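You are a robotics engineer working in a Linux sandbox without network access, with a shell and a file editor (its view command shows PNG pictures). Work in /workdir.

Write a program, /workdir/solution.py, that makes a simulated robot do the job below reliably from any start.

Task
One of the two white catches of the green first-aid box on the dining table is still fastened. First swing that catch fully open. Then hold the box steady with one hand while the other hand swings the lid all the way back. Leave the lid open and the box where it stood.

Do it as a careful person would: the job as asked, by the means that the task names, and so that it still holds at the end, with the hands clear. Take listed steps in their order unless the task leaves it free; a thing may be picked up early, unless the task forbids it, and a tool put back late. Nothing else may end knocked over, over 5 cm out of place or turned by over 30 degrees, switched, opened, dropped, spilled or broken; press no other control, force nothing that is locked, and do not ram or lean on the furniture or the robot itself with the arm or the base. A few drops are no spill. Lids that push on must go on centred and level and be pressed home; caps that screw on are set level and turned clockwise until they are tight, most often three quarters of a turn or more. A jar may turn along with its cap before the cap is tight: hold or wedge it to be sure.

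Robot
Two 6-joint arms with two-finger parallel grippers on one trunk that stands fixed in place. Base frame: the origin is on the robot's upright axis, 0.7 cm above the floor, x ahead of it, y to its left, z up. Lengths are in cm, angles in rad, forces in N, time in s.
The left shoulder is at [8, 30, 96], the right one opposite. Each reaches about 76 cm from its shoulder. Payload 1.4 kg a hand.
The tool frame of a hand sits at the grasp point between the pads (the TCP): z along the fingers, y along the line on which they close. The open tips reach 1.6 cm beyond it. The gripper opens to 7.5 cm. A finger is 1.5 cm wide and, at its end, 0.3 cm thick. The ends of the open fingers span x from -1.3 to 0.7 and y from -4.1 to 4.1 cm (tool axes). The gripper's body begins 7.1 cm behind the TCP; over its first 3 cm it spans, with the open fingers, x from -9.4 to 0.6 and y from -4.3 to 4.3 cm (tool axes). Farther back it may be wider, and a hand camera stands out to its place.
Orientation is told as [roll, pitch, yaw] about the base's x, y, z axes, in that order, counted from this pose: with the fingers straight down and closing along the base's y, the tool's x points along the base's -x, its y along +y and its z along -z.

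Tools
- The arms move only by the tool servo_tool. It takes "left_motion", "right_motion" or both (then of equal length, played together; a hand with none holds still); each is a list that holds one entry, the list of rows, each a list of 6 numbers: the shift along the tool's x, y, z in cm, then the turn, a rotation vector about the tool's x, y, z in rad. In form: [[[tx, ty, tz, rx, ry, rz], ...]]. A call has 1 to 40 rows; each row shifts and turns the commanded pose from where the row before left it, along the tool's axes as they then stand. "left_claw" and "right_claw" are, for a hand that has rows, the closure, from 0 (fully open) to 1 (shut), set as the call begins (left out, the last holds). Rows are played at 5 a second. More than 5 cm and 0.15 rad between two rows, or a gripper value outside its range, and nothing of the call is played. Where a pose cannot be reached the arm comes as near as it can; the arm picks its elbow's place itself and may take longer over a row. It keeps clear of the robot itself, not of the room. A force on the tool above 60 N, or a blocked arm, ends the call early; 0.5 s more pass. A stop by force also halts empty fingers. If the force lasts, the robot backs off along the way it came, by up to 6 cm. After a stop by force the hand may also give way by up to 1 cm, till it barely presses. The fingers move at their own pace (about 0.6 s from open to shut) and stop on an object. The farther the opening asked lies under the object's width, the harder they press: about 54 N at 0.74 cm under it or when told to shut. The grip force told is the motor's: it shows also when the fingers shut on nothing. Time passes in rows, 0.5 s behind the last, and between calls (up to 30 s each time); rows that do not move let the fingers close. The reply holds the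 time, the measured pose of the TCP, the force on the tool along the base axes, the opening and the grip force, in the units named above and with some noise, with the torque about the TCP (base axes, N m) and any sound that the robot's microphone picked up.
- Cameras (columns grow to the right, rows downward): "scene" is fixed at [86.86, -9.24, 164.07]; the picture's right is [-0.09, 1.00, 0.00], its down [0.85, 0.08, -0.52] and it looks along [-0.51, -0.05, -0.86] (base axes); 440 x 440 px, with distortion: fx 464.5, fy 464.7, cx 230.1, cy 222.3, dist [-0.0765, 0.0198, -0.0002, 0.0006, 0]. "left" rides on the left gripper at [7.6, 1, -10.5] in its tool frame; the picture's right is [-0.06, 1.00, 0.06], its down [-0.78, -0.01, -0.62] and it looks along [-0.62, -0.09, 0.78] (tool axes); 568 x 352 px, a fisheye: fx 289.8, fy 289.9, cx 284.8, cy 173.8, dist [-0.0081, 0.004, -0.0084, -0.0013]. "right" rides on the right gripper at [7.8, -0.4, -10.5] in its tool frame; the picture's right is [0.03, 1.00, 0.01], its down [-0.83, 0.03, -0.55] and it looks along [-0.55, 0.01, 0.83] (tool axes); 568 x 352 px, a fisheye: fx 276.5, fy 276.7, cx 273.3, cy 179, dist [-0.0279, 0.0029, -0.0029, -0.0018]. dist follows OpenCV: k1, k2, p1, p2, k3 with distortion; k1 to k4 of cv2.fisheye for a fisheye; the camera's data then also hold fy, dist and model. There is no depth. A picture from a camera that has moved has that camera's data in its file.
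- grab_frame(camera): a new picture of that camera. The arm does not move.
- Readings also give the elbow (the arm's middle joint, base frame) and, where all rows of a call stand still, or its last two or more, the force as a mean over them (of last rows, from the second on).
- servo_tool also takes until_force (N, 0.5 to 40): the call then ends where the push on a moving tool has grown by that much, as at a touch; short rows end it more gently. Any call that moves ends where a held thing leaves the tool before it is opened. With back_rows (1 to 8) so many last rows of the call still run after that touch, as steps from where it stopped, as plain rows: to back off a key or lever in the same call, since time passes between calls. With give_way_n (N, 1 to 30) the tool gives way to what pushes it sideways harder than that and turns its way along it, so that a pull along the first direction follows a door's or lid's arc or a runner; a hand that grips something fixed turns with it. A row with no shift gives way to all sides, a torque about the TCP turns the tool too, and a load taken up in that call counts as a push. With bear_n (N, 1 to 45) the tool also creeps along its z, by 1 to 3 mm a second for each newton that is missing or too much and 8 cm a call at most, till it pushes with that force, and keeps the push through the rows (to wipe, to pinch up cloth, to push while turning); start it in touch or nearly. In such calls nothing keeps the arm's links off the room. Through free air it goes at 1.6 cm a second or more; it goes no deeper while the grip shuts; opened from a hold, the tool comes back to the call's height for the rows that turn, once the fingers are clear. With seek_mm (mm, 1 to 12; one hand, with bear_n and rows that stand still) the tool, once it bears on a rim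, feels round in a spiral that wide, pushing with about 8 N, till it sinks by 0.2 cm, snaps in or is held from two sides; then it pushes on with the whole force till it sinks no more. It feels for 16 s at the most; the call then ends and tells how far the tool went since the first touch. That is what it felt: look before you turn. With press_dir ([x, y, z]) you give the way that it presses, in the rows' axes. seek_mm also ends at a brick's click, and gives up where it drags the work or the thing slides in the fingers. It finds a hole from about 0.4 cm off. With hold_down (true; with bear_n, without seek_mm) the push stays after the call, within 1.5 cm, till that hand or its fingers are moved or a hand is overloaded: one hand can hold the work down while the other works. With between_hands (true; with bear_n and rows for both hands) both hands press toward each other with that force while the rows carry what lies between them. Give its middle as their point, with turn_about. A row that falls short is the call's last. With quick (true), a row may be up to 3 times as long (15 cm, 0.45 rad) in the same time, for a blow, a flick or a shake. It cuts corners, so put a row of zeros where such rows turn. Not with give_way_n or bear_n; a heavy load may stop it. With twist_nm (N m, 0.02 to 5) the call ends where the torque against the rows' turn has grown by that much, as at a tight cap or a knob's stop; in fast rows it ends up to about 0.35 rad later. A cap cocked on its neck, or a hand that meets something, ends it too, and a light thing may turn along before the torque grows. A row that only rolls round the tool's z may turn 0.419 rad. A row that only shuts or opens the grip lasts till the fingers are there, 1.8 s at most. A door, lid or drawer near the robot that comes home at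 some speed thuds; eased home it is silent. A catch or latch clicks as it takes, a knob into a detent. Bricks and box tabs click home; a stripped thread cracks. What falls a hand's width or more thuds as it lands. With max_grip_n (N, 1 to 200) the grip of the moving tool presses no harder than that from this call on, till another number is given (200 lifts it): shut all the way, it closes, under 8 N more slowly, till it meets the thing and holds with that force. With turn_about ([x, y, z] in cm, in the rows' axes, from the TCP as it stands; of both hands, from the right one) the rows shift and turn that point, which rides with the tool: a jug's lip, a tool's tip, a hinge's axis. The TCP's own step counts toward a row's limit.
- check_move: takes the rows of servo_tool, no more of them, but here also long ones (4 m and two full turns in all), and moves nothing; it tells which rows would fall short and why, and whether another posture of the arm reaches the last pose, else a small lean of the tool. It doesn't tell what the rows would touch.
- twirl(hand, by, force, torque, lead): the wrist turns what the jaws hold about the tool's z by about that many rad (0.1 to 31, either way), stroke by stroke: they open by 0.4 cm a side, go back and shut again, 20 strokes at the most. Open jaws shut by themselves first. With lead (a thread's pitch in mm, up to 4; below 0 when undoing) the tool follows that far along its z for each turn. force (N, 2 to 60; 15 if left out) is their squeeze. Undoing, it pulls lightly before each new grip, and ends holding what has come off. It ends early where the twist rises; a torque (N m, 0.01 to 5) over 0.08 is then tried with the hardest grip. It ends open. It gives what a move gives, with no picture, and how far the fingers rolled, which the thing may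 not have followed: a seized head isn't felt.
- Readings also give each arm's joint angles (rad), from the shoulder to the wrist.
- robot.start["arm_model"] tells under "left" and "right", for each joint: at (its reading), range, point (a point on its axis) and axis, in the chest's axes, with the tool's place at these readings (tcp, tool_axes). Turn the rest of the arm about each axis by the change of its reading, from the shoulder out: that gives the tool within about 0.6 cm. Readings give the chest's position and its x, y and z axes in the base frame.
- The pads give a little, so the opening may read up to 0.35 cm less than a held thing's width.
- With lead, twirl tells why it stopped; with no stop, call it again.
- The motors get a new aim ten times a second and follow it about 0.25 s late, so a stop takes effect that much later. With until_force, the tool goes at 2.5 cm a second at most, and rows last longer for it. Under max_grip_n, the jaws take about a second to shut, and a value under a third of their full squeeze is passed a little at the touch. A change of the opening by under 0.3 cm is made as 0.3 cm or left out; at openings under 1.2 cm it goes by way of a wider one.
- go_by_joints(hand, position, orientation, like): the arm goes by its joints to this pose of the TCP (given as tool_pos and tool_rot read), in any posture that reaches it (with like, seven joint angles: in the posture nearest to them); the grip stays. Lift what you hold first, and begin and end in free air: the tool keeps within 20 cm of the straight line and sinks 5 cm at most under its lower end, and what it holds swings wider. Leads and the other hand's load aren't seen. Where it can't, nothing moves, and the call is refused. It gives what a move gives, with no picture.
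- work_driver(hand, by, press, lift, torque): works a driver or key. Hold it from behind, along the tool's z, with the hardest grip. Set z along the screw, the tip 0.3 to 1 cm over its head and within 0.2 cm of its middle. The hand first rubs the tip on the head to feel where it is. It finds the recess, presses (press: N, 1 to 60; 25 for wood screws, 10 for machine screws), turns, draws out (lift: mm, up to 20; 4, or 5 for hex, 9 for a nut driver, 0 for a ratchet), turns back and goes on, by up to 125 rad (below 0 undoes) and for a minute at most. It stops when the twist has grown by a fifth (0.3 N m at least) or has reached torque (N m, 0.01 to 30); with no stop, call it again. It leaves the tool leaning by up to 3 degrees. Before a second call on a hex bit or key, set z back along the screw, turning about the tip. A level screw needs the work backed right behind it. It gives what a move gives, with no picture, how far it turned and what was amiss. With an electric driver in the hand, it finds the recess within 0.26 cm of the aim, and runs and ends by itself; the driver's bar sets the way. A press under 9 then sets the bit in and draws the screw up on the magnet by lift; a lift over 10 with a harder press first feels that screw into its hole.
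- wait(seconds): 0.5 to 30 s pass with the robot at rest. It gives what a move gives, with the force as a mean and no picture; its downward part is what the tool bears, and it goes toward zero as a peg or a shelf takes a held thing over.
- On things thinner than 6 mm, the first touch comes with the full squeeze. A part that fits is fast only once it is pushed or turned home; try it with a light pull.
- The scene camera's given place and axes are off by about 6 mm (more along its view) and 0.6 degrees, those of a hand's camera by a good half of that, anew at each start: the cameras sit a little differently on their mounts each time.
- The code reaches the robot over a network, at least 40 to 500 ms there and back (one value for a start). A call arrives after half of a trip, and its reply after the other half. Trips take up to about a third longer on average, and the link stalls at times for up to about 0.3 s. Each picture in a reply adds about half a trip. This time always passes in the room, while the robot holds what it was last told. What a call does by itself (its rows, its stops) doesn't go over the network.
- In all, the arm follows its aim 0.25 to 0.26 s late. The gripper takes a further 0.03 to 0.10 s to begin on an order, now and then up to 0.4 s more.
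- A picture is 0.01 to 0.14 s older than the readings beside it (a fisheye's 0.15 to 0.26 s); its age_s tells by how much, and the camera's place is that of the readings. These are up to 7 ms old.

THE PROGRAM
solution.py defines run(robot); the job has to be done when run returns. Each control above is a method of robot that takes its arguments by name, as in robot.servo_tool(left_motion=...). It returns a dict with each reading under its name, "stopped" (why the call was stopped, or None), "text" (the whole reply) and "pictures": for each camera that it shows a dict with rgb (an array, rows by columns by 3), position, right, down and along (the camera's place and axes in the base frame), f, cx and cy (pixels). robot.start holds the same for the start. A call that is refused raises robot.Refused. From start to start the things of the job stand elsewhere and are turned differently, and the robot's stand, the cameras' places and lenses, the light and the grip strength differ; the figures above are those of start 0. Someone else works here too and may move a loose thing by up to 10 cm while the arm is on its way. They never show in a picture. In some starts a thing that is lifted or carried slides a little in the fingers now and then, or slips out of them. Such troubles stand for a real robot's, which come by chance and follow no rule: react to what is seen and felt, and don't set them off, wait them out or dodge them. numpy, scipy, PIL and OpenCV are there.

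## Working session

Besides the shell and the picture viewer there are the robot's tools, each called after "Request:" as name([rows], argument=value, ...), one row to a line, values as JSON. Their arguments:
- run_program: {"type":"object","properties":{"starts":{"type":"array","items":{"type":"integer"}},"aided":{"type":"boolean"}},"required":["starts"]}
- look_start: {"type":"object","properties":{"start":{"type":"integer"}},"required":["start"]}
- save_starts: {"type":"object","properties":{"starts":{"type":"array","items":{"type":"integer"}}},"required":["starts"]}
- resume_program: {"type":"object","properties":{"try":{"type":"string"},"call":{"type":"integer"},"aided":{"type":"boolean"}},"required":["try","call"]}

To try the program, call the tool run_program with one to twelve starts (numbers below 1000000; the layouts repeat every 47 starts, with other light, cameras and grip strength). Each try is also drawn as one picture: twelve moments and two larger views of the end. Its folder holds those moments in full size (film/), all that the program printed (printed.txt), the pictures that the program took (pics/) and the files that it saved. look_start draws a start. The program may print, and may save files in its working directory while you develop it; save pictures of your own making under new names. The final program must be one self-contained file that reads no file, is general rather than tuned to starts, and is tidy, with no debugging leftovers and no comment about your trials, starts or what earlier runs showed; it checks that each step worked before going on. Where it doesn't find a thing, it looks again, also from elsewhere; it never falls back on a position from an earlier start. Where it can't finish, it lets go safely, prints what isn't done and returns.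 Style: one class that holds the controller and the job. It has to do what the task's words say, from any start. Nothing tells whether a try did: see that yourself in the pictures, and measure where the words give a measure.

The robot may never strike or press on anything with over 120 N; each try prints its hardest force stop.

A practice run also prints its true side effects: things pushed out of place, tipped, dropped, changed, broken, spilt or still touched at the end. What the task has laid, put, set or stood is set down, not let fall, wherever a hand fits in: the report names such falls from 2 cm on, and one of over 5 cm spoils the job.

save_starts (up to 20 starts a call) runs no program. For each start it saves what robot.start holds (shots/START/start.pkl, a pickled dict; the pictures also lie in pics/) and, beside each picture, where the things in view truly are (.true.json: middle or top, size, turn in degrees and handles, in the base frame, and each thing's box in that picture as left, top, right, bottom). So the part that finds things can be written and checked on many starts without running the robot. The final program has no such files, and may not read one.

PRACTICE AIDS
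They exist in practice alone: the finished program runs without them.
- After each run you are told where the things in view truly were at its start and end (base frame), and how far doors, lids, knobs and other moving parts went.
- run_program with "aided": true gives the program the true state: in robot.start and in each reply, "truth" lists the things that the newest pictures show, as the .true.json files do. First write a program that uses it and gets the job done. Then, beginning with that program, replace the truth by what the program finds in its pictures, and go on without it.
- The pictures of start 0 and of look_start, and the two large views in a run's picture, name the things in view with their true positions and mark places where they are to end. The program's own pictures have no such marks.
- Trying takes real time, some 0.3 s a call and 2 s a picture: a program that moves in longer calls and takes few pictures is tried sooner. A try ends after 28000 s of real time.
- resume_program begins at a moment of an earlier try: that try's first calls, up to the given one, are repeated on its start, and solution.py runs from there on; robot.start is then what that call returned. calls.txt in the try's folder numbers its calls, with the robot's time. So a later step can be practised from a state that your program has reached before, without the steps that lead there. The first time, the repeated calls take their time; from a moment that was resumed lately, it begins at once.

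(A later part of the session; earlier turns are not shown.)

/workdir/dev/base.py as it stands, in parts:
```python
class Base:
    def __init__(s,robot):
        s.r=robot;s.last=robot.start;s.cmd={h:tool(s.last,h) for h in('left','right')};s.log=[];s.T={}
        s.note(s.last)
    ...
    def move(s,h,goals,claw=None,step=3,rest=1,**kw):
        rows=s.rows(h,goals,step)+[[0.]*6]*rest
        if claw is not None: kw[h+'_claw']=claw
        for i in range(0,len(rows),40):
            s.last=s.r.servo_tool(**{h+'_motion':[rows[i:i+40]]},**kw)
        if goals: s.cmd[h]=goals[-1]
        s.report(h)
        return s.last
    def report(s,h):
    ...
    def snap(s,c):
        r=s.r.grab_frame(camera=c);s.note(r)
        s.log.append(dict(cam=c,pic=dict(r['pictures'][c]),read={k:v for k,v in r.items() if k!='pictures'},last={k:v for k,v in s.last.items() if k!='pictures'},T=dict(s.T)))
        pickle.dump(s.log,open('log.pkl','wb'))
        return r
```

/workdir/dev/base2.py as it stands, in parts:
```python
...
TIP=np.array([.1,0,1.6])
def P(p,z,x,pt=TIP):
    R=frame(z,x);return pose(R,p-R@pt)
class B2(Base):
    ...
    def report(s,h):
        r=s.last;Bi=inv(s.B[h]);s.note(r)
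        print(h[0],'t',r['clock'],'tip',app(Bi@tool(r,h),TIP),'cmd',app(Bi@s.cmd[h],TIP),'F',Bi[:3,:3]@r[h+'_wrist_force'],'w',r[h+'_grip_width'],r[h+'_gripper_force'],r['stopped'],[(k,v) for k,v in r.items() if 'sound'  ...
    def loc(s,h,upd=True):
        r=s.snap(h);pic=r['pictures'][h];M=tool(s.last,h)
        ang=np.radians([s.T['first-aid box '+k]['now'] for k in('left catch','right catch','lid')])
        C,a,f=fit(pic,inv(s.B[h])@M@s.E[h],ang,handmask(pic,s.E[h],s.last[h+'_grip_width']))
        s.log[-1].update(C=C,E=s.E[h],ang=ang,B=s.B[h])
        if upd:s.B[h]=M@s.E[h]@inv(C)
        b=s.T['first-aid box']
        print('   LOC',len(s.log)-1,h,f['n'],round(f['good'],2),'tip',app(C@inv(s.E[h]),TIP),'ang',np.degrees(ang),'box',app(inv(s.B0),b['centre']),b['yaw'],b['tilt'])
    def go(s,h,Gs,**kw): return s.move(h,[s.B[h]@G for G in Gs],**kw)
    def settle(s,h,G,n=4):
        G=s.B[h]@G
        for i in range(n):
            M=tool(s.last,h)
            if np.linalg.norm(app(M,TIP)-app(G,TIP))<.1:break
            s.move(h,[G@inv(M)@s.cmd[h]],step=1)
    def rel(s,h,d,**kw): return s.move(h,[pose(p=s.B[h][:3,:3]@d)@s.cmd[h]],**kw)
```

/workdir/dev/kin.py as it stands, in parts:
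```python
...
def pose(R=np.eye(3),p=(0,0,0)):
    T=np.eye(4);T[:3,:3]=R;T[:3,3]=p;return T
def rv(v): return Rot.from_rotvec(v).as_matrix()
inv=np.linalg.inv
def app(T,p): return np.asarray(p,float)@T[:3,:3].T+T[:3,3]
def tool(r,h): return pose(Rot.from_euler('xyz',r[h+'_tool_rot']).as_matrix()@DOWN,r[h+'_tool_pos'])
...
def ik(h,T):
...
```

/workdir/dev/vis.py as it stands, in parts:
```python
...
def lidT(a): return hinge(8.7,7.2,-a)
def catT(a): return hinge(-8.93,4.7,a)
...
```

View /tmp/m.jpg

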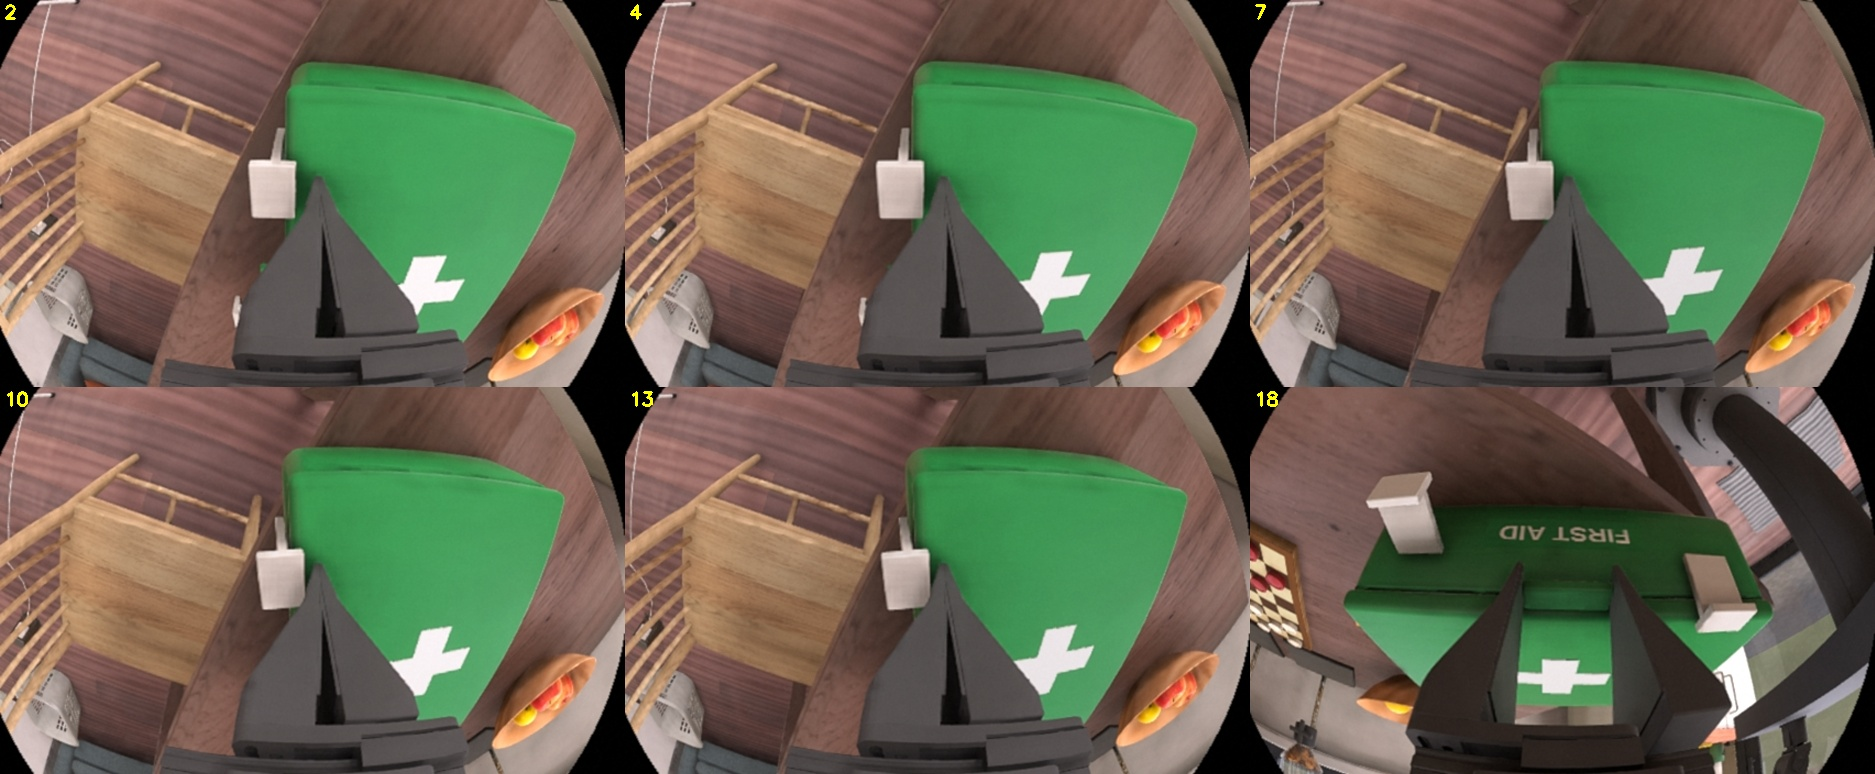

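```bash
cd /workdir/dev; cat > e3.py <<'E'
def run(robot):
    s=B2(robot)
    g='left';z=[.5,-.6,-1];x=[0,0,1]
    G=P([-3,4,12],z,x);print(ik(g,s.B[g]@G))
    x=[-1,-.3,0];G=P([-3,4,12],z,x);print(ik(g,s.B[g]@G))
    s.go(g,[G],claw=1);s.loc(g)
    s.settle(g,P([-3,4,8.8],z,x),2);s.rel(g,[0,0,-3],step=.5);s.loc(g,False)
    h='right';z=[0,0,-1];x=[-1,0,0]
    s.go(h,[P([-8,-7,13],z,x)],claw=1);s.loc(h)
    s.settle(h,P([-8,-7,9.5],z,x),2);s.loc(h)
    s.settle(h,P([-8,-7,8.6],z,x));s.loc(h)
    for d in [[0,-1,0],[0,-.5,0],[0,-.5,0],[0,-.5,0],[0,-.5,0],[0,-.5,0],[0,-.5,-.1],[0,-.7,-.5],[0,-.7,-1],[0,-.4,-1],[0,0,-1],[0,0,-.5],[0,0,-.5]]:
        s.rel(h,d,step=.3);s.loc(h,False)
    s.go(h,[P([-8,-11.3,6],z,x),P([-8,-11.3,12],z,x)]);s.loc(h)
    s.rel(g,[0,0,6],step=1);s.rel(g,[0,12,5])
    if s.T['first-aid box left catch']['now']<60: return
    z=[0,.35,-1];x=[0,-1,0]
    s.go(h,[P([0,-10,12],z,x)],claw=.15);s.loc(h)
    s.settle(h,P([0,-9.6,9],z,x),2);s.loc(h)
    s.settle(h,P([0,-9.7,7.1],z,x));s.loc(h)
    s.move(h,[],claw=1,rest=6,max_grip_n=15);s.loc(h,False)
    p=np.array([0,-9.4,7.7])
    for a in [2,4,7,12,20]:
        q=app(lidT(np.radians(a)),[0,-9.4,7.7]);s.rel(h,q-p,step=.4);p=q;s.loc(h,False)
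    s.snap('scene')
    s.move(h,[],claw=.2,rest=4);s.loc(h,False);s.snap('left')
E
cat kin.py vis.py base.py base2.py e3.py > ../solution.py
```

```text
(no output)
```

Request:
run_program(starts=[0], aided=true)

```text
start 0: the program ran to its end; ended at 53 s after 46 calls; force stops 0; side effects: none; picture: runs/005_start0/film.png
truly, at the start (base frame, cm): first-aid box left catch middle [39.4, -18.5, 81.8], turned to 0.0 degrees (shut 0.0, open 90.0); first-aid box middle [50.0, -12.9, 77.8], turned -21.0 degrees; first-aid box lid middle [50.0, -13.0, 82.0], turned to -0.0 degrees (shut 0.0, open 100.0); first-aid box right catch middle [53.4, -26.7, 79.0], turned to 90.0 degrees (shut 0.0, open 90.0); saline bottle middle [42.8, -14.5, 77.6], turned -21.0 degrees; saline bottle middle [39.7, -13.3, 77.6], turned -21.0 degrees; bandage roll middle [47.4, -7.3, 77.2]; bandage roll middle [43.1, -5.6, 77.2]; plaster pack middle [56.7, -12.2, 75.9], turned -18.0 degrees; right charger bay spring contact middle [43.3, 61.0, 83.5], slid to -0.0 (shut 0.0, open 0.3); battery charger middle [42.8, 64.6, 82.8], turned -48.0 degrees; draughts piece middle [78.4, -29.6, 75.9], turned 125.0 degrees; draughts piece middle [79.0, -24.4, 75.9], turned 125.0 degrees; apple middle [76.7, 9.7, 78.9], turned 137.0 degrees
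truly, at the end (base frame, cm): first-aid box left catch middle [39.7, -20.6, 81.8], turned to 0.0 degrees (shut 0.0, open 90.0); first-aid box middle [49.7, -14.1, 77.8], turned -15.0 degrees; first-aid box lid middle [49.7, -14.2, 82.0], turned to -0.0 degrees (shut 0.0, open 100.0); first-aid box right catch middle [54.3, -27.5, 79.0], turned to 90.0 degrees (shut 0.0, open 90.0); apple middle [76.7, 9.7, 78.9], turned 137.0 degrees; fruit bowl middle [80.8, 11.0, 77.9], turned 77.0 degrees; apple middle [81.8, 15.3, 78.8], turned 77.0 degrees; lemon middle [84.1, 8.1, 78.5], turned -163.0 degrees; draughts piece middle [79.0, -24.4, 75.9], turned 125.0 degrees; draughts piece middle [78.4, -29.6, 75.9], turned 125.0 degrees
truly, parts that move: first-aid box left catch turns from 0 (shut) to 90 (open) degrees: 0 at the start, 0 to 0.1 on the way, 0 at the end; first-aid box lid turns from 0 (shut) to 100 (open) degrees: -0 at the start, -0 to -0 on the way, -0 at the end; first-aid box right catch turns from 0 (shut) to 90 (open) degrees: 90 at the start, 90 to 90 on the way, 90 at the end; right charger bay spring contact slides from 0 (shut) to 3 (open) mm: -0 at the start, -0 to -0 on the way, -0 at the end
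1.6 None []
   LOC 7 right 112 0.91 tip [-8.01 -7.7   8.42] ang [ 0. 90. -0.] box [ 0.98 -0.92  3.5 ] -23.0 0
r t 28.1 tip [-7.89 -8.04  8.42] cmd [-8.04 -9.63  8.27] F [2.89 5.54 1.83] w 0.0 41.6 None []
   LOC 8 right 105 0.9 tip [-7.98 -7.69  8.38] ang [ 0. 90. -0.] box [ 1.02 -1.01  3.5 ] -23.0 0
r t 29.9 tip [-7.78 -8.36  8.43] cmd [ -8.04 -10.13   8.27] F [2.61 5.96 0.93] w 0.0 41.5 None []
   LOC 9 right 110 0.93 tip [-7.98 -7.68  8.41] ang [ 0. 90. -0.] box [ 1.09 -1.2   3.5 ] -22.0 0
r t 31.8 tip [-7.63 -8.8   8.44] cmd [ -8.04 -10.63   8.27] F [ 1.91  5.42 -0.99] w 0.0 41.6 None []
   LOC 10 right 119 0.92 tip [-7.96 -7.66  8.39] ang [ 0. 90. -0.] box [ 1.   -1.55  3.5 ] -21.0 0
r t 33.6 tip [-7.52 -9.08  8.42] cmd [ -8.04 -11.13   8.17] F [3.41 5.34 2.14] w 0.0 41.6 None []
   LOC 11 right 120 0.93 tip [-7.96 -7.66  8.41] ang [ 0. 90. -0.] box [ 1.07 -1.73  3.5 ] -20.0 0
r t 35.7 tip [-7.29 -9.51  8.41] cmd [ -8.04 -11.83   7.67] F [3.71 5.8  3.75] w 0.0 41.9 None []
   LOC 12 right 123 0.89 tip [-7.95 -7.63  8.4 ] ang [ 0. 90. -0.] box [ 1.08 -2.05  3.5 ] -19.0 0
r t 38.1 tip [-7.27 -9.52  8.33] cmd [ -8.04 -12.53   6.67] F [3.   6.68 6.55] w 0.0 41.3 None []
   LOC 13 right 117 0.92 tip [-7.96 -7.63  8.42] ang [ 0.1 90.  -0. ] box [ 1.08 -2.05  3.5 ] -19.0 0
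r t 40.4 tip [-7.19 -9.48  8.27] cmd [ -8.04 -12.93   5.67] F [ 1.32  6.44 11.71] w 0.0 41.6 None []
   LOC 14 right 118 0.87 tip [-7.96 -7.6   8.42] ang [ 0.1 90.  -0. ] box [ 1.08 -2.05  3.5 ] -19.0 0
r t 42.6 tip [-7.18 -9.45  8.22] cmd [ -8.04 -12.93   4.67] F [ 0.52  4.06 17.27] w 0.0 41.2 None []
   LOC 15 right 118 0.88 tip [-7.96 -7.6   8.42] ang [ 0.1 90.  -0. ] box [ 1.08 -2.05  3.5 ] -19.0 0
r t 44.4 tip [-7.17 -9.48  8.19] cmd [ -8.04 -12.93   4.17] F [ 0.45  3.58 19.86] w 0.0 41.5 None []
   LOC 16 right 119 0.88 tip [-7.96 -7.6   8.42] ang [ 0.1 90.  -0. ] box [ 1.08 -2.05  3.5 ] -19.0 0
r t 46.2 tip [-7.19 -9.48  8.16] cmd [ -8.04 -12.93   3.67] F [-0.14  3.74 22.75] w 0.0 40.8 None []
   LOC 17 right 119 0.88 tip [-7.96 -7.6   8.42] ang [ 0.1 90.  -0. ] box [ 1.08 -2.05  3.5 ] -19.0 0
r t 48.5 tip [ -8.48 -11.07  11.32] cmd [ -8.  -11.3  12. ] F [ 1.69  1.02 -2.55] w 0.0 41.8 None []
   LOC 18 right 122 0.93 tip [-9.15 -9.19 11.29] ang [ 0. 90. -0.] box [ 1.02 -2.18  3.5 ] -19.0 0
l t 51.1 tip [-3.55  3.79 10.25] cmd [-3.19  4.18 11.22] F [ 0.14 -0.09 -2.01] w 0.0 37.7 None []
l t 53.1 tip [-2.9  16.32 15.68] cmd [-3.19 16.18 16.22] F [-2.06 -0.26 -1.28] w 0.0 37.5 None []
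```

```bash
cd /workdir; head -52 runs/005_start0/printed.txt
```

```text
(array([ 0.57,  0.69, -0.  ,  1.63,  0.27,  1.18,  2.59]), np.float64(39.74163881992142))
(array([ 0.56,  0.89, -0.  ,  1.12,  0.59,  1.18,  0.69]), np.float64(46.751959179034266))
l t 3.9 tip [-2.98  4.08 12.32] cmd [-3.  4. 12.] F [-6.36  1.04 -0.4 ] w 0.0 38.0 None []
   LOC 0 left 138 1.0 tip [-2.93  4.26 11.84] ang [ 0. 90. -0.] box [0.  0.  3.5] -21.0 0
l t 6.1 tip [-2.83  3.74  9.06] cmd [-3.02  3.92  8.49] F [ 1.93 -0.46  1.76] w 0.0 37.8 None []
l t 7.3 tip [-3.04  3.93  8.77] cmd [-3.19  4.18  8.22] F [-2.53  0.36 -0.05] w 0.0 37.4 None []
l t 9.4 tip [-1.89  3.3   8.42] cmd [-3.19  4.18  5.22] F [-3.06  0.91  5.78] w 0.0 37.3 None []
   LOC 1 left 104 0.94 tip [-3.03  3.59  8.57] ang [ 0. 90. -0.] box [ 0.95 -0.82  3.5 ] -23.0 0
r t 11.8 tip [-8.07 -7.03 13.21] cmd [-8. -7. 13.] F [-3.96 -3.4   0.3 ] w 0.0 41.8 None []
   LOC 2 right 173 0.95 tip [-8.65 -6.52 13.29] ang [ 0. 90. -0.] box [ 0.98 -0.92  3.5 ] -23.0 0
r t 14.0 tip [-8.01 -6.71  9.94] cmd [-7.93 -6.97  9.29] F [-0.88 -0.3   1.08] w 0.0 41.9 None []
r t 15.2 tip [-8.05 -7.08  9.32] cmd [-7.93 -7.26  8.85] F [-1.64 -0.97 -0.15] w 0.0 41.9 None []
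   LOC 3 right 108 0.92 tip [-8.28 -7.04  9.27] ang [ 0. 90. -0.] box [ 0.98 -0.92  3.5 ] -23.0 0
r t 16.8 tip [-7.8  -6.9   8.72] cmd [-7.88 -7.17  8.13] F [-1.29 -0.16  1.57] w 0.0 41.4 None []
r t 18.1 tip [-8.01 -7.08  8.44] cmd [-8.09 -7.28  8.  ] F [0.56 0.59 1.72] w 0.0 41.4 None []
r t 19.3 tip [-8.06 -7.11  8.47] cmd [-8.08 -7.19  8.16] F [-1.47  0.53  0.27] w 0.0 41.9 None []
r t 20.5 tip [-8.06 -7.07  8.47] cmd [-8.02 -7.08  8.3 ] F [ 0.06  0.36 -0.29] w 0.0 41.8 None []
   LOC 4 right 105 0.93 tip [-8.09 -7.11  8.45] ang [ 0. 90. -0.] box [ 0.98 -0.92  3.5 ] -23.0 0
r t 22.7 tip [-8.01 -7.24  8.41] cmd [-8.04 -8.13  8.27] F [2.36 4.51 2.3 ] w 0.0 40.9 None []
   LOC 5 right 106 0.93 tip [-8.09 -7.13  8.44] ang [ 0. 90. -0.] box [ 0.98 -0.92  3.5 ] -23.0 0
r t 24.6 tip [-8.01 -7.48  8.42] cmd [-8.04 -8.63  8.27] F [2.04 5.03 1.3 ] w 0.0 41.4 None []
   LOC 6 right 108 0.92 tip [-8.04 -7.34  8.4 ] ang [ 0. 90. -0.] box [ 1.07 -0.88  3.5 ] -23.0 0
r t 26.3 tip [-7.94 -7.89  8.4 ] cmd [-8.04 -9.13  8.27] F [2.86 4.75 0.22] w 0.0 41.6 None []
   LOC 7 right 112 0.91 tip [-8.01 -7.7   8.42] ang [ 0. 90. -0.] box [ 0.98 -0.92  3.5 ] -23.0 0
r t 28.1 tip [-7.89 -8.04  8.42] cmd [-8.04 -9.63  8.27] F [2.89 5.54 1.83] w 0.0 41.6 None []
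   LOC 8 right 105 0.9 tip [-7.98 -7.69  8.38] ang [ 0. 90. -0.] box [ 1.02 -1.01  3.5 ] -23.0 0
r t 29.9 tip [-7.78 -8.36  8.43] cmd [ -8.04 -10.13   8.27] F [2.61 5.96 0.93] w 0.0 41.5 None []
   LOC 9 right 110 0.93 tip [-7.98 -7.68  8.41] ang [ 0. 90. -0.] box [ 1.09 -1.2   3.5 ] -22.0 0
r t 31.8 tip [-7.63 -8.8   8.44] cmd [ -8.04 -10.63   8.27] F [ 1.91  5.42 -0.99] w 0.0 41.6 None []
   LOC 10 right 119 0.92 tip [-7.96 -7.66  8.39] ang [ 0. 90. -0.] box [ 1.   -1.55  3.5 ] -21.0 0
r t 33.6 tip [-7.52 -9.08  8.42] cmd [ -8.04 -11.13   8.17] F [3.41 5.34 2.14] w 0.0 41.6 None []
   LOC 11 right 120 0.93 tip [-7.96 -7.66  8.41] ang [ 0. 90. -0.] box [ 1.07 -1.73  3.5 ] -20.0 0
r t 35.7 tip [-7.29 -9.51  8.41] cmd [ -8.04 -11.83   7.67] F [3.71 5.8  3.75] w 0.0 41.9 None []
   LOC 12 right 123 0.89 tip [-7.95 -7.63  8.4 ] ang [ 0. 90. -0.] box [ 1.08 -2.05  3.5 ] -19.0 0
r t 38.1 tip [-7.27 -9.52  8.33] cmd [ -8.04 -12.53   6.67] F [3.   6.68 6.55] w 0.0 41.3 None []
   LOC 13 right 117 0.92 tip [-7.96 -7.63  8.42] ang [ 0.1 90.  -0. ] box [ 1.08 -2.05  3.5 ] -19.0 0
r t 40.4 tip [-7.19 -9.48  8.27] cmd [ -8.04 -12.93   5.67] F [ 1.32  6.44 11.71] w 0.0 41.6 None []
   LOC 14 right 118 0.87 tip [-7.96 -7.6   8.42] ang [ 0.1 90.  -0. ] box [ 1.08 -2.05  3.5 ] -19.0 0
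r t 42.6 tip [-7.18 -9.45  8.22] cmd [ -8.04 -12.93   4.67] F [ 0.52  4.06 17.27] w 0.0 41.2 None []
   LOC 15 right 118 0.88 tip [-7.96 -7.6   8.42] ang [ 0.1 90.  -0. ] box [ 1.08 -2.05  3.5 ] -19.0 0
r t 44.4 tip [-7.17 -9.48  8.19] cmd [ -8.04 -12.93   4.17] F [ 0.45  3.58 19.86] w 0.0 41.5 None []
   LOC 16 right 119 0.88 tip [-7.96 -7.6   8.42] ang [ 0.1 90.  -0. ] box [ 1.08 -2.05  3.5 ] -19.0 0
r t 46.2 tip [-7.19 -9.48  8.16] cmd [ -8.04 -12.93   3.67] F [-0.14  3.74 22.75] w 0.0 40.8 None []
   LOC 17 right 119 0.88 tip [-7.96 -7.6   8.42] ang [ 0.1 90.  -0. ] box [ 1.08 -2.05  3.5 ] -19.0 0
r t 48.5 tip [ -8.48 -11.07  11.32] cmd [ -8.  -11.3  12. ] F [ 1.69  1.02 -2.55] w 0.0 41.8 None []
   LOC 18 right 122 0.93 tip [-9.15 -9.19 11.29] ang [ 0. 90. -0.] box [ 1.02 -2.18  3.5 ] -19.0 0
l t 51.1 tip [-3.55  3.79 10.25] cmd [-3.19  4.18 11.22] F [ 0.14 -0.09 -2.01] w 0.0 37.7 None []
l t 53.1 tip [-2.9  16.32 15.68] cmd [-3.19 16.18 16.22] F [-2.06 -0.26 -1.28] w 0.0 37.5 None []
```

```bash
cd /workdir/dev; cat >> kin.py <<'E'
def chain(h,q):
    s=1 if h=='left' else -1;a=-s*q[0];e=np.array([np.cos(a),np.sin(a),0]);n=np.array([-np.sin(a),np.cos(a),0]);u=np.array([0,0,1.])
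    up=np.pi/2-q[1];fo=up-q[3]+.242;dip=q[4]-up+q[3];side=s*(q[5]-np.pi/2);roll=-s*q[6]
    p0=np.array([6,30*s,96.]);p1=p0+2*e;p2=p1+26.4*(e*np.cos(up)+u*np.sin(up));p3=p2+25.22*(e*np.cos(fo)+u*np.sin(fo))
    d=e*np.cos(dip)-u*np.sin(dip);a5=e*np.sin(dip)+u*np.cos(dip);p4=p3+7.39*d;z=d*np.cos(side)+n*np.sin(side)
    x=rv(z*roll)@-a5;R=np.c_[x,np.cross(z,x),z]
    return pose(R,p4+R@[4.4,0,16.65]),np.array([p0,p1,p1,p2,p3,p4,p4]),np.array([-s*u,n,0*n,n,n,s*a5,-s*z])
def jac(h,q,pt=(0,0,0)):
    T,p,a=chain(h,q);return np.vstack([np.cross(a,app(T,pt)-p).T/100,a.T])
KP=np.array([80,80,1,80,10,10,10.])
E
python3 - <<'E'
s=open('base.py').read()
s=s.replace("        s.report(h)\n","        s.mlog.append((h,s.cmd[h],{k:v for k,v in s.last.items() if k!='pictures'}));pickle.dump(s.mlog,open('mlog.pkl','wb'))\n        s.report(h)\n").replace("s.log=[];","s.log=[];s.mlog=[];")
open('base.py','w').write(s)
from kin import *
for h in('left','right'):
    q=np.array([.3,.6,0,1.5,.5,1.2,.6]);T=chain(h,q)[0];print(ik(h,T)[0]);dq=np.random.randn(7)*1e-4;print(chain(h,q+dq)[0][:3,3]-T[:3,3],100*(jac(h,q)@dq)[:3])
E
cat >> base2.py <<'E'
    def load(s,h,F,**kw):
        q=np.array(s.last[h+'_joint angles']);dq=jac(h,q,TIP)[:3].T@(s.B[h][:3,:3]@F)/KP
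        return s.move(h,[chain(h,ik(h,s.cmd[h])[0]+dq)[0]],step=1,**kw)
E
cat > e4.py <<'E'
def run(robot):
    s=B2(robot)
    g='left';z=[.3,-.4,-1]
    x=[-1,-.3,0];G=P([-7,4,12],z,x);print(ik(g,s.B[g]@G))
    s.go(g,[G],claw=1);s.loc(g)
    s.settle(g,P([-7,4,8.8],z,x),2);s.rel(g,[0,0,-.6],step=.5);s.load(g,[0,0,-10]);s.load(g,[0,0,-10]);s.load(g,[0,3,-10]);s.loc(g,False)
    h='right';z=[0,0,-1];x=[-1,0,0]
    s.go(h,[P([-8,-7,13],z,x)],claw=1);s.loc(h)
    s.settle(h,P([-8,-7,9.5],z,x),2);s.loc(h)
    s.settle(h,P([-8,-7,8.55],z,x));s.loc(h)
    s.rel(h,[0,-.7,0],step=.3)
    for i in range(10):
        s.load(h,[0,-2,-.3]);s.loc(h,False)
        if s.T['first-aid box left catch']['now']>15: break
    else: return
    for d in [[0,-.7,0],[0,-.7,-.2],[0,-.7,-.5],[0,-.5,-1],[0,0,-1],[0,0,-1],[0,0,-.5],[0,0,-.5]]:
        s.rel(h,d,step=.3);s.loc(h,False)
    s.go(h,[P([-8,-11.3,6],z,x),P([-8,-11.3,12],z,x)]);s.loc(h)
    s.load(g,[0,-3,30]);s.rel(g,[0,0,4],step=1);s.rel(g,[0,12,5])
    if s.T['first-aid box left catch']['now']<50: return
    z=[0,.35,-1];x=[0,-1,0]
    s.go(h,[P([0,-10,12],z,x)],claw=.15);s.loc(h)
    s.settle(h,P([0,-9.6,9],z,x),2);s.loc(h)
    s.settle(h,P([0,-9.7,7.1],z,x));s.loc(h)
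    s.move(h,[],claw=1,rest=6,max_grip_n=15);s.loc(h,False)
    p=np.array([0,-9.4,7.7])
    for a in [2,4,7,12,20]:
        q=app(lidT(np.radians(a)),[0,-9.4,7.7]);s.rel(h,q-p,step=.4);p=q;s.loc(h,False)
    s.snap('scene')
    s.move(h,[],claw=.2,rest=4);s.loc(h,False);s.snap('left')
E
cat kin.py vis.py base.py base2.py e4.py > ../solution.py
```

```text
[ 0.3  0.6 -0.   1.5  0.5  1.2  0.6]
[ 0.00063658 -0.00165381  0.00849897] [ 0.00063733 -0.00165401  0.00849881]
[0.3 0.6 0.  1.5 0.5 1.2 0.6]
[ 0.00721646 -0.00411886  0.0110591 ] [ 0.00721785 -0.00411777  0.01105805]
```

Request:
run_program(starts=[0], aided=true)

```text
start 0: the program ran to its end; ended at 44 s after 38 calls; force stops 0; side effects: first aid lid is still touched; first aid left is still touched; picture: runs/006_start0/film.png
truly, at the start (base frame, cm): first-aid box left catch middle [39.4, -18.5, 81.8], turned to 0.0 degrees (shut 0.0, open 90.0); first-aid box middle [50.0, -12.9, 77.8], turned -21.0 degrees; first-aid box lid middle [50.0, -13.0, 82.0], turned to -0.0 degrees (shut 0.0, open 100.0); first-aid box right catch middle [53.4, -26.7, 79.0], turned to 90.0 degrees (shut 0.0, open 90.0); saline bottle middle [42.8, -14.5, 77.6], turned -21.0 degrees; saline bottle middle [39.7, -13.3, 77.6], turned -21.0 degrees; bandage roll middle [47.4, -7.3, 77.2]; bandage roll middle [43.1, -5.6, 77.2]; plaster pack middle [56.7, -12.2, 75.9], turned -18.0 degrees; right charger bay spring contact middle [43.3, 61.0, 83.5], slid to -0.0 (shut 0.0, open 0.3); battery charger middle [42.8, 64.6, 82.8], turned -48.0 degrees; draughts piece middle [78.4, -29.6, 75.9], turned 125.0 degrees; draughts piece middle [79.0, -24.4, 75.9], turned 125.0 degrees; apple middle [76.7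, 9.7, 78.9], turned 137.0 degrees
truly, at the end (base frame, cm): first-aid box left catch middle [38.3, -20.7, 81.8], turned to 0.1 degrees (shut 0.0, open 90.0); first-aid box middle [48.9, -15.2, 77.8], turned -21.0 degrees; first-aid box lid middle [48.9, -15.2, 82.0], turned to -0.0 degrees (shut 0.0, open 100.0); first-aid box right catch middle [52.3, -28.9, 79.0], turned to 90.0 degrees (shut 0.0, open 90.0); apple middle [76.7, 9.7, 78.9], turned 137.0 degrees; draughts piece middle [79.0, -24.4, 75.9], turned 125.0 degrees; draughts piece middle [78.4, -29.6, 75.9], turned 125.0 degrees; fruit bowl middle [80.8, 11.0, 77.9], turned 77.0 degrees; lemon middle [84.1, 8.1, 78.5], turned -163.0 degrees
truly, parts that move: first-aid box left catch turns from 0 (shut) to 90 (open) degrees: 0 at the start, 0 to 0.1 on the way, 0.1 at the end; first-aid box lid turns from 0 (shut) to 100 (open) degrees: -0 at the start, -0 to -0 on the way, -0 at the end; first-aid box right catch turns from 0 (shut) to 90 (open) degrees: 90 at the start, 90 to 90 on the way, 90 at the end; right charger bay spring contact slides from 0 (shut) to 3 (open) mm: -0 at the start, -0 to -0 on the way, -0 at the end
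 LOC 3 right 112 0.92 tip [-8.37 -7.    9.42] ang [ 0. 90. -0.] box [ 0.13 -0.06  3.5 ] -21.0 0
r t 22.9 tip [-7.88 -6.96  8.78] cmd [-7.91 -7.21  8.19] F [-1.55 -0.54  1.36] w 0.0 41.7 None []
r t 24.0 tip [-7.94 -7.    8.53] cmd [-8.03 -7.25  7.96] F [-0.09 -0.36  1.1 ] w 0.0 42.3 None []
   LOC 4 right 107 0.93 tip [-7.95 -7.08  8.57] ang [ 0. 90. -0.] box [ 0.13 -0.06  3.5 ] -21.0 0
r t 26.2 tip [-7.96 -7.22  8.48] cmd [-8.05 -8.03  8.  ] F [2.54 4.42 2.39] w 0.0 41.4 None []
r t 27.5 tip [-7.91 -7.92  8.49] cmd [-8.39 -9.31  7.83] F [1.06 3.59 1.95] w 0.0 41.8 None []
   LOC 5 right 106 0.93 tip [-7.87 -7.71  8.39] ang [ 0. 90. -0.] box [ 0.13 -0.06  3.5 ] -21.0 0
r t 29.3 tip [-7.94 -8.    8.47] cmd [ -8.73 -10.58   7.73] F [-0.14  3.09  1.62] w 0.0 41.4 None []
   LOC 6 right 106 0.93 tip [-7.87 -7.71  8.39] ang [ 0. 90. -0.] box [ 0.13 -0.06  3.5 ] -21.0 0
r t 31.1 tip [-7.9  -8.09  8.47] cmd [ -9.09 -11.85   7.69] F [1.02 4.98 1.86] w 0.0 41.4 None []
   LOC 7 right 106 0.93 tip [-7.87 -7.71  8.39] ang [ 0.1 90.  -0. ] box [ 0.13 -0.06  3.5 ] -21.0 0
r t 32.9 tip [-7.86 -8.17  8.45] cmd [ -9.44 -13.1    7.71] F [-0.88  5.82  3.12] w 0.0 41.7 None []
   LOC 8 right 105 0.93 tip [-7.85 -7.72  8.37] ang [ 0.1 90.  -0. ] box [ 0.16 -0.15  3.5 ] -21.0 0
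r t 34.7 tip [-7.82 -8.29  8.46] cmd [ -9.81 -14.34   7.79] F [-0.14  8.07  1.05] w 0.0 41.4 None []
   LOC 9 right 109 0.91 tip [-7.86 -7.72  8.38] ang [ 0.1 90.  -0. ] box [ 0.16 -0.15  3.5 ] -21.0 0
r t 36.5 tip [-7.78 -8.46  8.43] cmd [-10.17 -15.56   7.92] F [-1.46  9.58  2.43] w 0.0 41.8 None []
   LOC 10 right 108 0.93 tip [-7.86 -7.72  8.39] ang [ 0.1 90.  -0. ] box [ 0.2  -0.25  3.5 ] -21.0 0
r t 38.4 tip [-7.9  -9.12  8.45] cmd [-10.54 -16.76   8.12] F [ 1.13 11.32  4.6 ] w 0.0 42.2 None []
   LOC 11 right 105 0.94 tip [-7.88 -7.74  8.42] ang [ 0.1 90.  -0. ] box [ 0.13 -0.91  3.5 ] -21.0 0
r t 40.4 tip [-7.98 -9.86  8.46] cmd [-10.89 -17.94   8.36] F [ 1.33 14.22  4.53] w 0.0 41.5 None []
   LOC 12 right 103 0.94 tip [-7.88 -7.75  8.43] ang [ 0.1 90.  -0. ] box [-0.04 -1.62  3.5 ] -21.0 0
r t 42.2 tip [ -8.17 -10.53   8.44] cmd [-11.22 -19.09   8.66] F [-1.5  11.63  4.54] w 0.0 42.2 None []
   LOC 13 right 100 0.9 tip [-7.89 -7.76  8.43] ang [ 0.1 90.  -0. ] box [-0.2  -2.32  3.5 ] -21.0 0
r t 44.0 tip [ -8.18 -10.85   8.45] cmd [-11.53 -20.21   9.  ] F [ 2.34 15.83  6.46] w 0.0 41.3 None []
   LOC 14 right 100 0.89 tip [-7.89 -7.77  8.43] ang [ 0.1 90.  -0. ] box [-0.23 -2.54  3.5 ] -21.0 0
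```

```bash
cd /workdir; head -44 runs/006_start0/printed.txt
```

```text
(array([ 0.61,  0.88, -0.  ,  1.04,  0.85,  1.29,  0.64]), np.float64(47.58245473621106))
l t 3.9 tip [-6.8   4.01 12.35] cmd [-7.  4. 12.] F [-7.52  1.57 -1.3 ] w 0.0 38.0 None []
   LOC 0 left 153 1.0 tip [-6.76  4.23 11.95] ang [ 0. 90. -0.] box [0.  0.  3.5] -21.0 0
l t 6.1 tip [-6.95  3.82  9.14] cmd [-7.2   3.99  8.45] F [ 0.04 -0.39  2.09] w 0.0 37.8 None []
l t 7.2 tip [-7.08  3.97  8.73] cmd [-7.25  4.18  8.11] F [-3.03  0.8   0.36] w 0.0 37.4 None []
l t 8.6 tip [-6.99  3.96  8.53] cmd [-7.25  4.18  7.51] F [-3.1   0.17  2.04] w 0.0 38.0 None []
l t 10.8 tip [-7.08  4.11  8.25] cmd [-10.29   6.21   2.73] F [ 2.21 -0.73  9.06] w 0.0 37.9 None []
l t 12.9 tip [-7.29  4.22  7.91] cmd [-13.8    8.4   -1.36] F [ 0.46 -1.03 21.07] w 0.0 38.3 None []
l t 15.3 tip [-7.63  4.48  7.03] cmd [-17.81  12.41  -4.85] F [ 2.08 -4.   28.46] w 0.0 37.8 None []
   LOC 1 left 134 0.98 tip [-7.07  3.62  8.48] ang [ 0. 90. -0.] box [ 0.13 -0.06  3.5 ] -21.0 0
r t 17.7 tip [-8.13 -6.93 13.03] cmd [-8. -7. 13.] F [-3.84 -3.46 -0.6 ] w 0.0 41.7 None []
   LOC 2 right 169 0.95 tip [-8.05 -6.9  13.07] ang [ 0. 90. -0.] box [ 0.13 -0.06  3.5 ] -21.0 0
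r t 20.1 tip [-7.84 -6.77  9.94] cmd [-7.87 -7.07  9.47] F [0.21 0.94 2.02] w 0.0 41.6 None []
r t 21.2 tip [-8.12 -7.09  9.39] cmd [-8.03 -7.3   9.03] F [-4.37 -2.57  0.87] w 0.0 41.7 None []
   LOC 3 right 112 0.92 tip [-8.37 -7.    9.42] ang [ 0. 90. -0.] box [ 0.13 -0.06  3.5 ] -21.0 0
r t 22.9 tip [-7.88 -6.96  8.78] cmd [-7.91 -7.21  8.19] F [-1.55 -0.54  1.36] w 0.0 41.7 None []
r t 24.0 tip [-7.94 -7.    8.53] cmd [-8.03 -7.25  7.96] F [-0.09 -0.36  1.1 ] w 0.0 42.3 None []
   LOC 4 right 107 0.93 tip [-7.95 -7.08  8.57] ang [ 0. 90. -0.] box [ 0.13 -0.06  3.5 ] -21.0 0
r t 26.2 tip [-7.96 -7.22  8.48] cmd [-8.05 -8.03  8.  ] F [2.54 4.42 2.39] w 0.0 41.4 None []
r t 27.5 tip [-7.91 -7.92  8.49] cmd [-8.39 -9.31  7.83] F [1.06 3.59 1.95] w 0.0 41.8 None []
   LOC 5 right 106 0.93 tip [-7.87 -7.71  8.39] ang [ 0. 90. -0.] box [ 0.13 -0.06  3.5 ] -21.0 0
r t 29.3 tip [-7.94 -8.    8.47] cmd [ -8.73 -10.58   7.73] F [-0.14  3.09  1.62] w 0.0 41.4 None []
   LOC 6 right 106 0.93 tip [-7.87 -7.71  8.39] ang [ 0. 90. -0.] box [ 0.13 -0.06  3.5 ] -21.0 0
r t 31.1 tip [-7.9  -8.09  8.47] cmd [ -9.09 -11.85   7.69] F [1.02 4.98 1.86] w 0.0 41.4 None []
   LOC 7 right 106 0.93 tip [-7.87 -7.71  8.39] ang [ 0.1 90.  -0. ] box [ 0.13 -0.06  3.5 ] -21.0 0
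r t 32.9 tip [-7.86 -8.17  8.45] cmd [ -9.44 -13.1    7.71] F [-0.88  5.82  3.12] w 0.0 41.7 None []
   LOC 8 right 105 0.93 tip [-7.85 -7.72  8.37] ang [ 0.1 90.  -0. ] box [ 0.16 -0.15  3.5 ] -21.0 0
r t 34.7 tip [-7.82 -8.29  8.46] cmd [ -9.81 -14.34   7.79] F [-0.14  8.07  1.05] w 0.0 41.4 None []
   LOC 9 right 109 0.91 tip [-7.86 -7.72  8.38] ang [ 0.1 90.  -0. ] box [ 0.16 -0.15  3.5 ] -21.0 0
r t 36.5 tip [-7.78 -8.46  8.43] cmd [-10.17 -15.56   7.92] F [-1.46  9.58  2.43] w 0.0 41.8 None []
   LOC 10 right 108 0.93 tip [-7.86 -7.72  8.39] ang [ 0.1 90.  -0. ] box [ 0.2  -0.25  3.5 ] -21.0 0
r t 38.4 tip [-7.9  -9.12  8.45] cmd [-10.54 -16.76   8.12] F [ 1.13 11.32  4.6 ] w 0.0 42.2 None []
   LOC 11 right 105 0.94 tip [-7.88 -7.74  8.42] ang [ 0.1 90.  -0. ] box [ 0.13 -0.91  3.5 ] -21.0 0
r t 40.4 tip [-7.98 -9.86  8.46] cmd [-10.89 -17.94   8.36] F [ 1.33 14.22  4.53] w 0.0 41.5 None []
   LOC 12 right 103 0.94 tip [-7.88 -7.75  8.43] ang [ 0.1 90.  -0. ] box [-0.04 -1.62  3.5 ] -21.0 0
r t 42.2 tip [ -8.17 -10.53   8.44] cmd [-11.22 -19.09   8.66] F [-1.5  11.63  4.54] w 0.0 42.2 None []
   LOC 13 right 100 0.9 tip [-7.89 -7.76  8.43] ang [ 0.1 90.  -0. ] box [-0.2  -2.32  3.5 ] -21.0 0
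r t 44.0 tip [ -8.18 -10.85   8.45] cmd [-11.53 -20.21   9.  ] F [ 2.34 15.83  6.46] w 0.0 41.3 None []
   LOC 14 right 100 0.89 tip [-7.89 -7.77  8.43] ang [ 0.1 90.  -0. ] box [-0.23 -2.54  3.5 ] -21.0 0
```

```bash
cd /workdir/dev; python3 - <<'E'
s=open('base2.py').read()
s=s[:s.index("    def load(")]+'''    def load(s,h,F,M=(0,0,0),pt=TIP,**kw):
        R=s.B[h][:3,:3];q=np.array(s.last[h+'_joint angles']);dq=jac(h,q,pt).T@np.r_[R@F,R@M]/KP
        r=s.move(h,[chain(h,ik(h,s.cmd[h])[0]+dq)[0]],step=1,**kw);print('      M',R.T@r[h+'_moment'],'z',R.T@tool(r,h)[:3,2],[l for l in r['text'].split('\\n') if not l.startswith(('left','right','chest','clock'))])
'''
s=s.replace("'ang',np.degrees(ang)","'z',(C@inv(s.E[h]))[:3,2],'ang',np.degrees(ang)")
open('base2.py','w').write(s)
E
cat > e5.py <<'E'
def run(robot):
    s=B2(robot)
    g='left';z=[.3,-.4,-1]
    x=[-1,-.3,0];G=P([-7,5,12],z,x);print(ik(g,s.B[g]@G))
    s.go(g,[G],claw=1);s.loc(g)
    s.settle(g,P([-7,5,8.8],z,x),2);s.rel(g,[0,0,-.6],step=.5);s.load(g,[0,3,-25])
    h='right';z=[0,0.35,-1];x=[0,-1,0]
    s.go(h,[P([-8,-9,13],z,x)],claw=.3);s.loc(h)
    s.settle(h,P([-8,-9.3,9.7],z,x),2);s.loc(h)
    s.settle(h,P([-8,-9.3,7.8],z,x));s.loc(h)
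    s.move(h,[],claw=1,rest=6);s.loc(h,False)
    for i in range(14):
        if i<8: s.load(h,[0,0,0],[.15,0,0])
        else: s.load(h,[0,-2,0])
        s.loc(h,False)
        if s.T['first-aid box left catch']['now']>8: break
    else: return
    p=app(catT(np.radians(s.T['first-aid box left catch']['now'])),[0,-9.3,8.5])
    for a in[30,45,60,75,90,100]:
        q=app(catT(np.radians(a)),[0,-9.3,8.5]);s.rel(h,q-p,step=.4);p=q;s.loc(h,False)
    s.move(h,[],claw=.3,rest=4)
    s.go(h,[P([-8,-13,12],z,x)]);s.loc(h)
    s.load(g,[0,-3,25]);s.rel(g,[0,0,4],step=1);s.rel(g,[0,12,5])
    if s.T['first-aid box left catch']['now']<50: return
    z=[0,.35,-1];x=[0,-1,0]
    s.go(h,[P([0,-10,12],z,x)],claw=.15);s.loc(h)
    s.settle(h,P([0,-9.6,9],z,x),2);s.loc(h)
    s.settle(h,P([0,-9.7,7.1],z,x));s.loc(h)
    s.move(h,[],claw=1,rest=6,max_grip_n=15);s.loc(h,False)
    p=np.array([0,-9.4,7.7])
    for a in [2,4,7,12,20]:
        q=app(lidT(np.radians(a)),[0,-9.4,7.7]);s.rel(h,q-p,step=.4);p=q;s.loc(h,False)
    s.snap('scene')
    s.move(h,[],claw=.2,rest=4);s.loc(h,False);s.snap('left')
E
cat kin.py vis.py base.py base2.py e5.py > ../solution.py
```

```text
(no output)
```

Request:
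run_program(starts=[0], aided=true)

```text
start 0: the program ran to its end; ended at 51 s after 46 calls; force stops 0; side effects: first aid lid is still touched; first aid left is still touched; picture: runs/007_start0/film.png
truly, at the start (base frame, cm): first-aid box left catch middle [39.4, -18.5, 81.8], turned to 0.0 degrees (shut 0.0, open 90.0); first-aid box middle [50.0, -12.9, 77.8], turned -21.0 degrees; first-aid box lid middle [50.0, -13.0, 82.0], turned to -0.0 degrees (shut 0.0, open 100.0); first-aid box right catch middle [53.4, -26.7, 79.0], turned to 90.0 degrees (shut 0.0, open 90.0); saline bottle middle [42.8, -14.5, 77.6], turned -21.0 degrees; saline bottle middle [39.7, -13.3, 77.6], turned -21.0 degrees; bandage roll middle [47.4, -7.3, 77.2]; bandage roll middle [43.1, -5.6, 77.2]; plaster pack middle [56.7, -12.2, 75.9], turned -18.0 degrees; right charger bay spring contact middle [43.3, 61.0, 83.5], slid to -0.0 (shut 0.0, open 0.3); battery charger middle [42.8, 64.6, 82.8], turned -48.0 degrees; draughts piece middle [78.4, -29.6, 75.9], turned 125.0 degrees; draughts piece middle [79.0, -24.4, 75.9], turned 125.0 degrees; apple middle [76.7, 9.7, 78.9], turned 137.0 degrees
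truly, at the end (base frame, cm): first-aid box left catch middle [39.5, -18.4, 81.8], turned to 0.1 degrees (shut 0.0, open 90.0); first-aid box middle [50.2, -12.9, 77.8], turned -21.0 degrees; first-aid box lid middle [50.2, -13.0, 82.0], turned to -0.0 degrees (shut 0.0, open 100.0); saline bottle middle [46.1, -15.6, 77.6], turned -21.0 degrees; first-aid box right catch middle [53.5, -26.6, 79.0], turned to 90.0 degrees (shut 0.0, open 90.0); apple middle [76.7, 9.7, 78.9], turned 137.0 degrees; draughts piece middle [79.0, -24.4, 75.9], turned 125.0 degrees; fruit bowl middle [80.8, 11.0, 77.9], turned 77.0 degrees; draughts piece middle [78.4, -29.6, 75.9], turned 125.0 degrees; lemon middle [84.1, 8.1, 78.5], turned -163.0 degrees; apple middle [81.8, 15.3, 78.8], turned 77.0 degrees; draughts piece middle [84.2, -24.9, 75.9], turned 125.0 degrees
truly, parts that move: first-aid box left catch turns from 0 (shut) to 90 (open) degrees: 0 at the start, 0 to 0.1 on the way, 0.1 at the end; first-aid box lid turns from 0 (shut) to 100 (open) degrees: -0 at the start, -0 to -0 on the way, -0 at the end; first-aid box right catch turns from 0 (shut) to 90 (open) degrees: 90 at the start, 90 to 90 on the way, 90 at the end; right charger bay spring contact slides from 0 (shut) to 3 (open) mm: -0 at the start, -0 to -0 on the way, -0 at the end
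ng [ 0. 90. -0.] box [0.09 0.03 3.5 ] -21.0 0
r t 36.6 tip [-8.11 -8.98  8.25] cmd [-7.27 -7.74  6.87] F [-3.65 -4.12 11.76] w 2.76 53.8 None []
      M [-0.26  0.05 -0.03] z [-0.    0.36 -0.93] []
   LOC 10 right 190 0.98 tip [-8.03 -9.23  8.18] z [ 0.01  0.35 -0.94] ang [ 0. 90. -0.] box [0.09 0.03 3.5 ] -21.0 0
r t 38.3 tip [-8.1  -8.97  8.26] cmd [-7.17 -7.39  7.01] F [-2.95 -4.04 12.58] w 2.76 54.1 None []
      M [-0.27  0.06 -0.02] z [-0.    0.36 -0.93] []
   LOC 11 right 190 0.98 tip [-8.03 -9.22  8.18] z [ 0.01  0.35 -0.94] ang [ 0. 90. -0.] box [0.09 0.03 3.5 ] -21.0 0
r t 39.9 tip [-8.1  -8.94  8.28] cmd [-7.07 -7.05  7.15] F [-3.29 -3.42 11.78] w 2.76 53.9 None []
      M [-0.37  0.08  0.03] z [-0.    0.36 -0.93] []
   LOC 12 right 190 0.98 tip [-8.03 -9.23  8.18] z [ 0.01  0.35 -0.94] ang [ 0. 90. -0.] box [0.19 0.07 3.5 ] -21.0 0
r t 41.8 tip [-8.01 -9.03  8.27] cmd [-7.41 -8.3   6.73] F [-3.96 -4.24 12.85] w 2.77 54.4 None []
      M [-0.28 -0.07  0.04] z [ 0.    0.36 -0.93] []
   LOC 13 right 190 0.96 tip [-8.04 -9.23  8.18] z [ 0.01  0.35 -0.94] ang [ 0.1 90.  -0. ] box [0.19 0.07 3.5 ] -21.0 0
r t 43.6 tip [-7.99 -9.14  8.25] cmd [-7.78 -9.54  6.36] F [-0.2   0.56 12.71] w 2.77 53.8 None []
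      M [-0.31  0.1   0.02] z [ 0.    0.36 -0.93] []
   LOC 14 right 190 0.94 tip [-8.03 -9.24  8.19] z [ 0.01  0.36 -0.93] ang [ 0.1 90.  -0. ] box [0.19 0.07 3.5 ] -21.0 0
r t 45.5 tip [-7.92 -9.24  8.23] cmd [ -8.17 -10.79   6.05] F [-0.23  1.52 11.22] w 2.77 54.4 None []
      M [-0.22  0.11  0.05] z [ 0.01  0.36 -0.93] []
   LOC 15 right 189 0.95 tip [-8.03 -9.23  8.18] z [ 0.01  0.36 -0.93] ang [ 0.1 90.  -0. ] box [0.19 0.07 3.5 ] -21.0 0
r t 47.3 tip [-7.91 -9.3   8.21] cmd [ -8.57 -12.04   5.8 ] F [-1.04  2.05 12.9 ] w 2.77 53.7 None []
      M [-0.03  0.12  0.05] z [ 0.01  0.35 -0.94] []
   LOC 16 right 190 0.95 tip [-8.03 -9.23  8.18] z [ 0.01  0.36 -0.93] ang [ 0.1 90.  -0. ] box [0.19 0.07 3.5 ] -21.0 0
r t 49.1 tip [-7.91 -9.37  8.19] cmd [ -9.   -13.29   5.6 ] F [-2.64  3.12 11.67] w 2.76 54.0 None []
      M [0.   0.07 0.08] z [ 0.01  0.35 -0.94] []
   LOC 17 right 190 0.96 tip [-8.03 -9.22  8.18] z [ 0.01  0.36 -0.93] ang [ 0.1 90.  -0. ] box [0.19 0.07 3.5 ] -21.0 0
r t 50.9 tip [-7.97 -9.48  8.2 ] cmd [ -9.45 -14.53   5.46] F [-4.02  4.82 12.45] w 2.76 53.4 None []
      M [0.26 0.04 0.08] z [ 0.    0.35 -0.94] []
   LOC 18 right 190 0.95 tip [-8.03 -9.22  8.18] z [ 0.01  0.36 -0.93] ang [ 0.1 90.  -0. ] box [0.19 0.07 3.5 ] -21.0 0
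```

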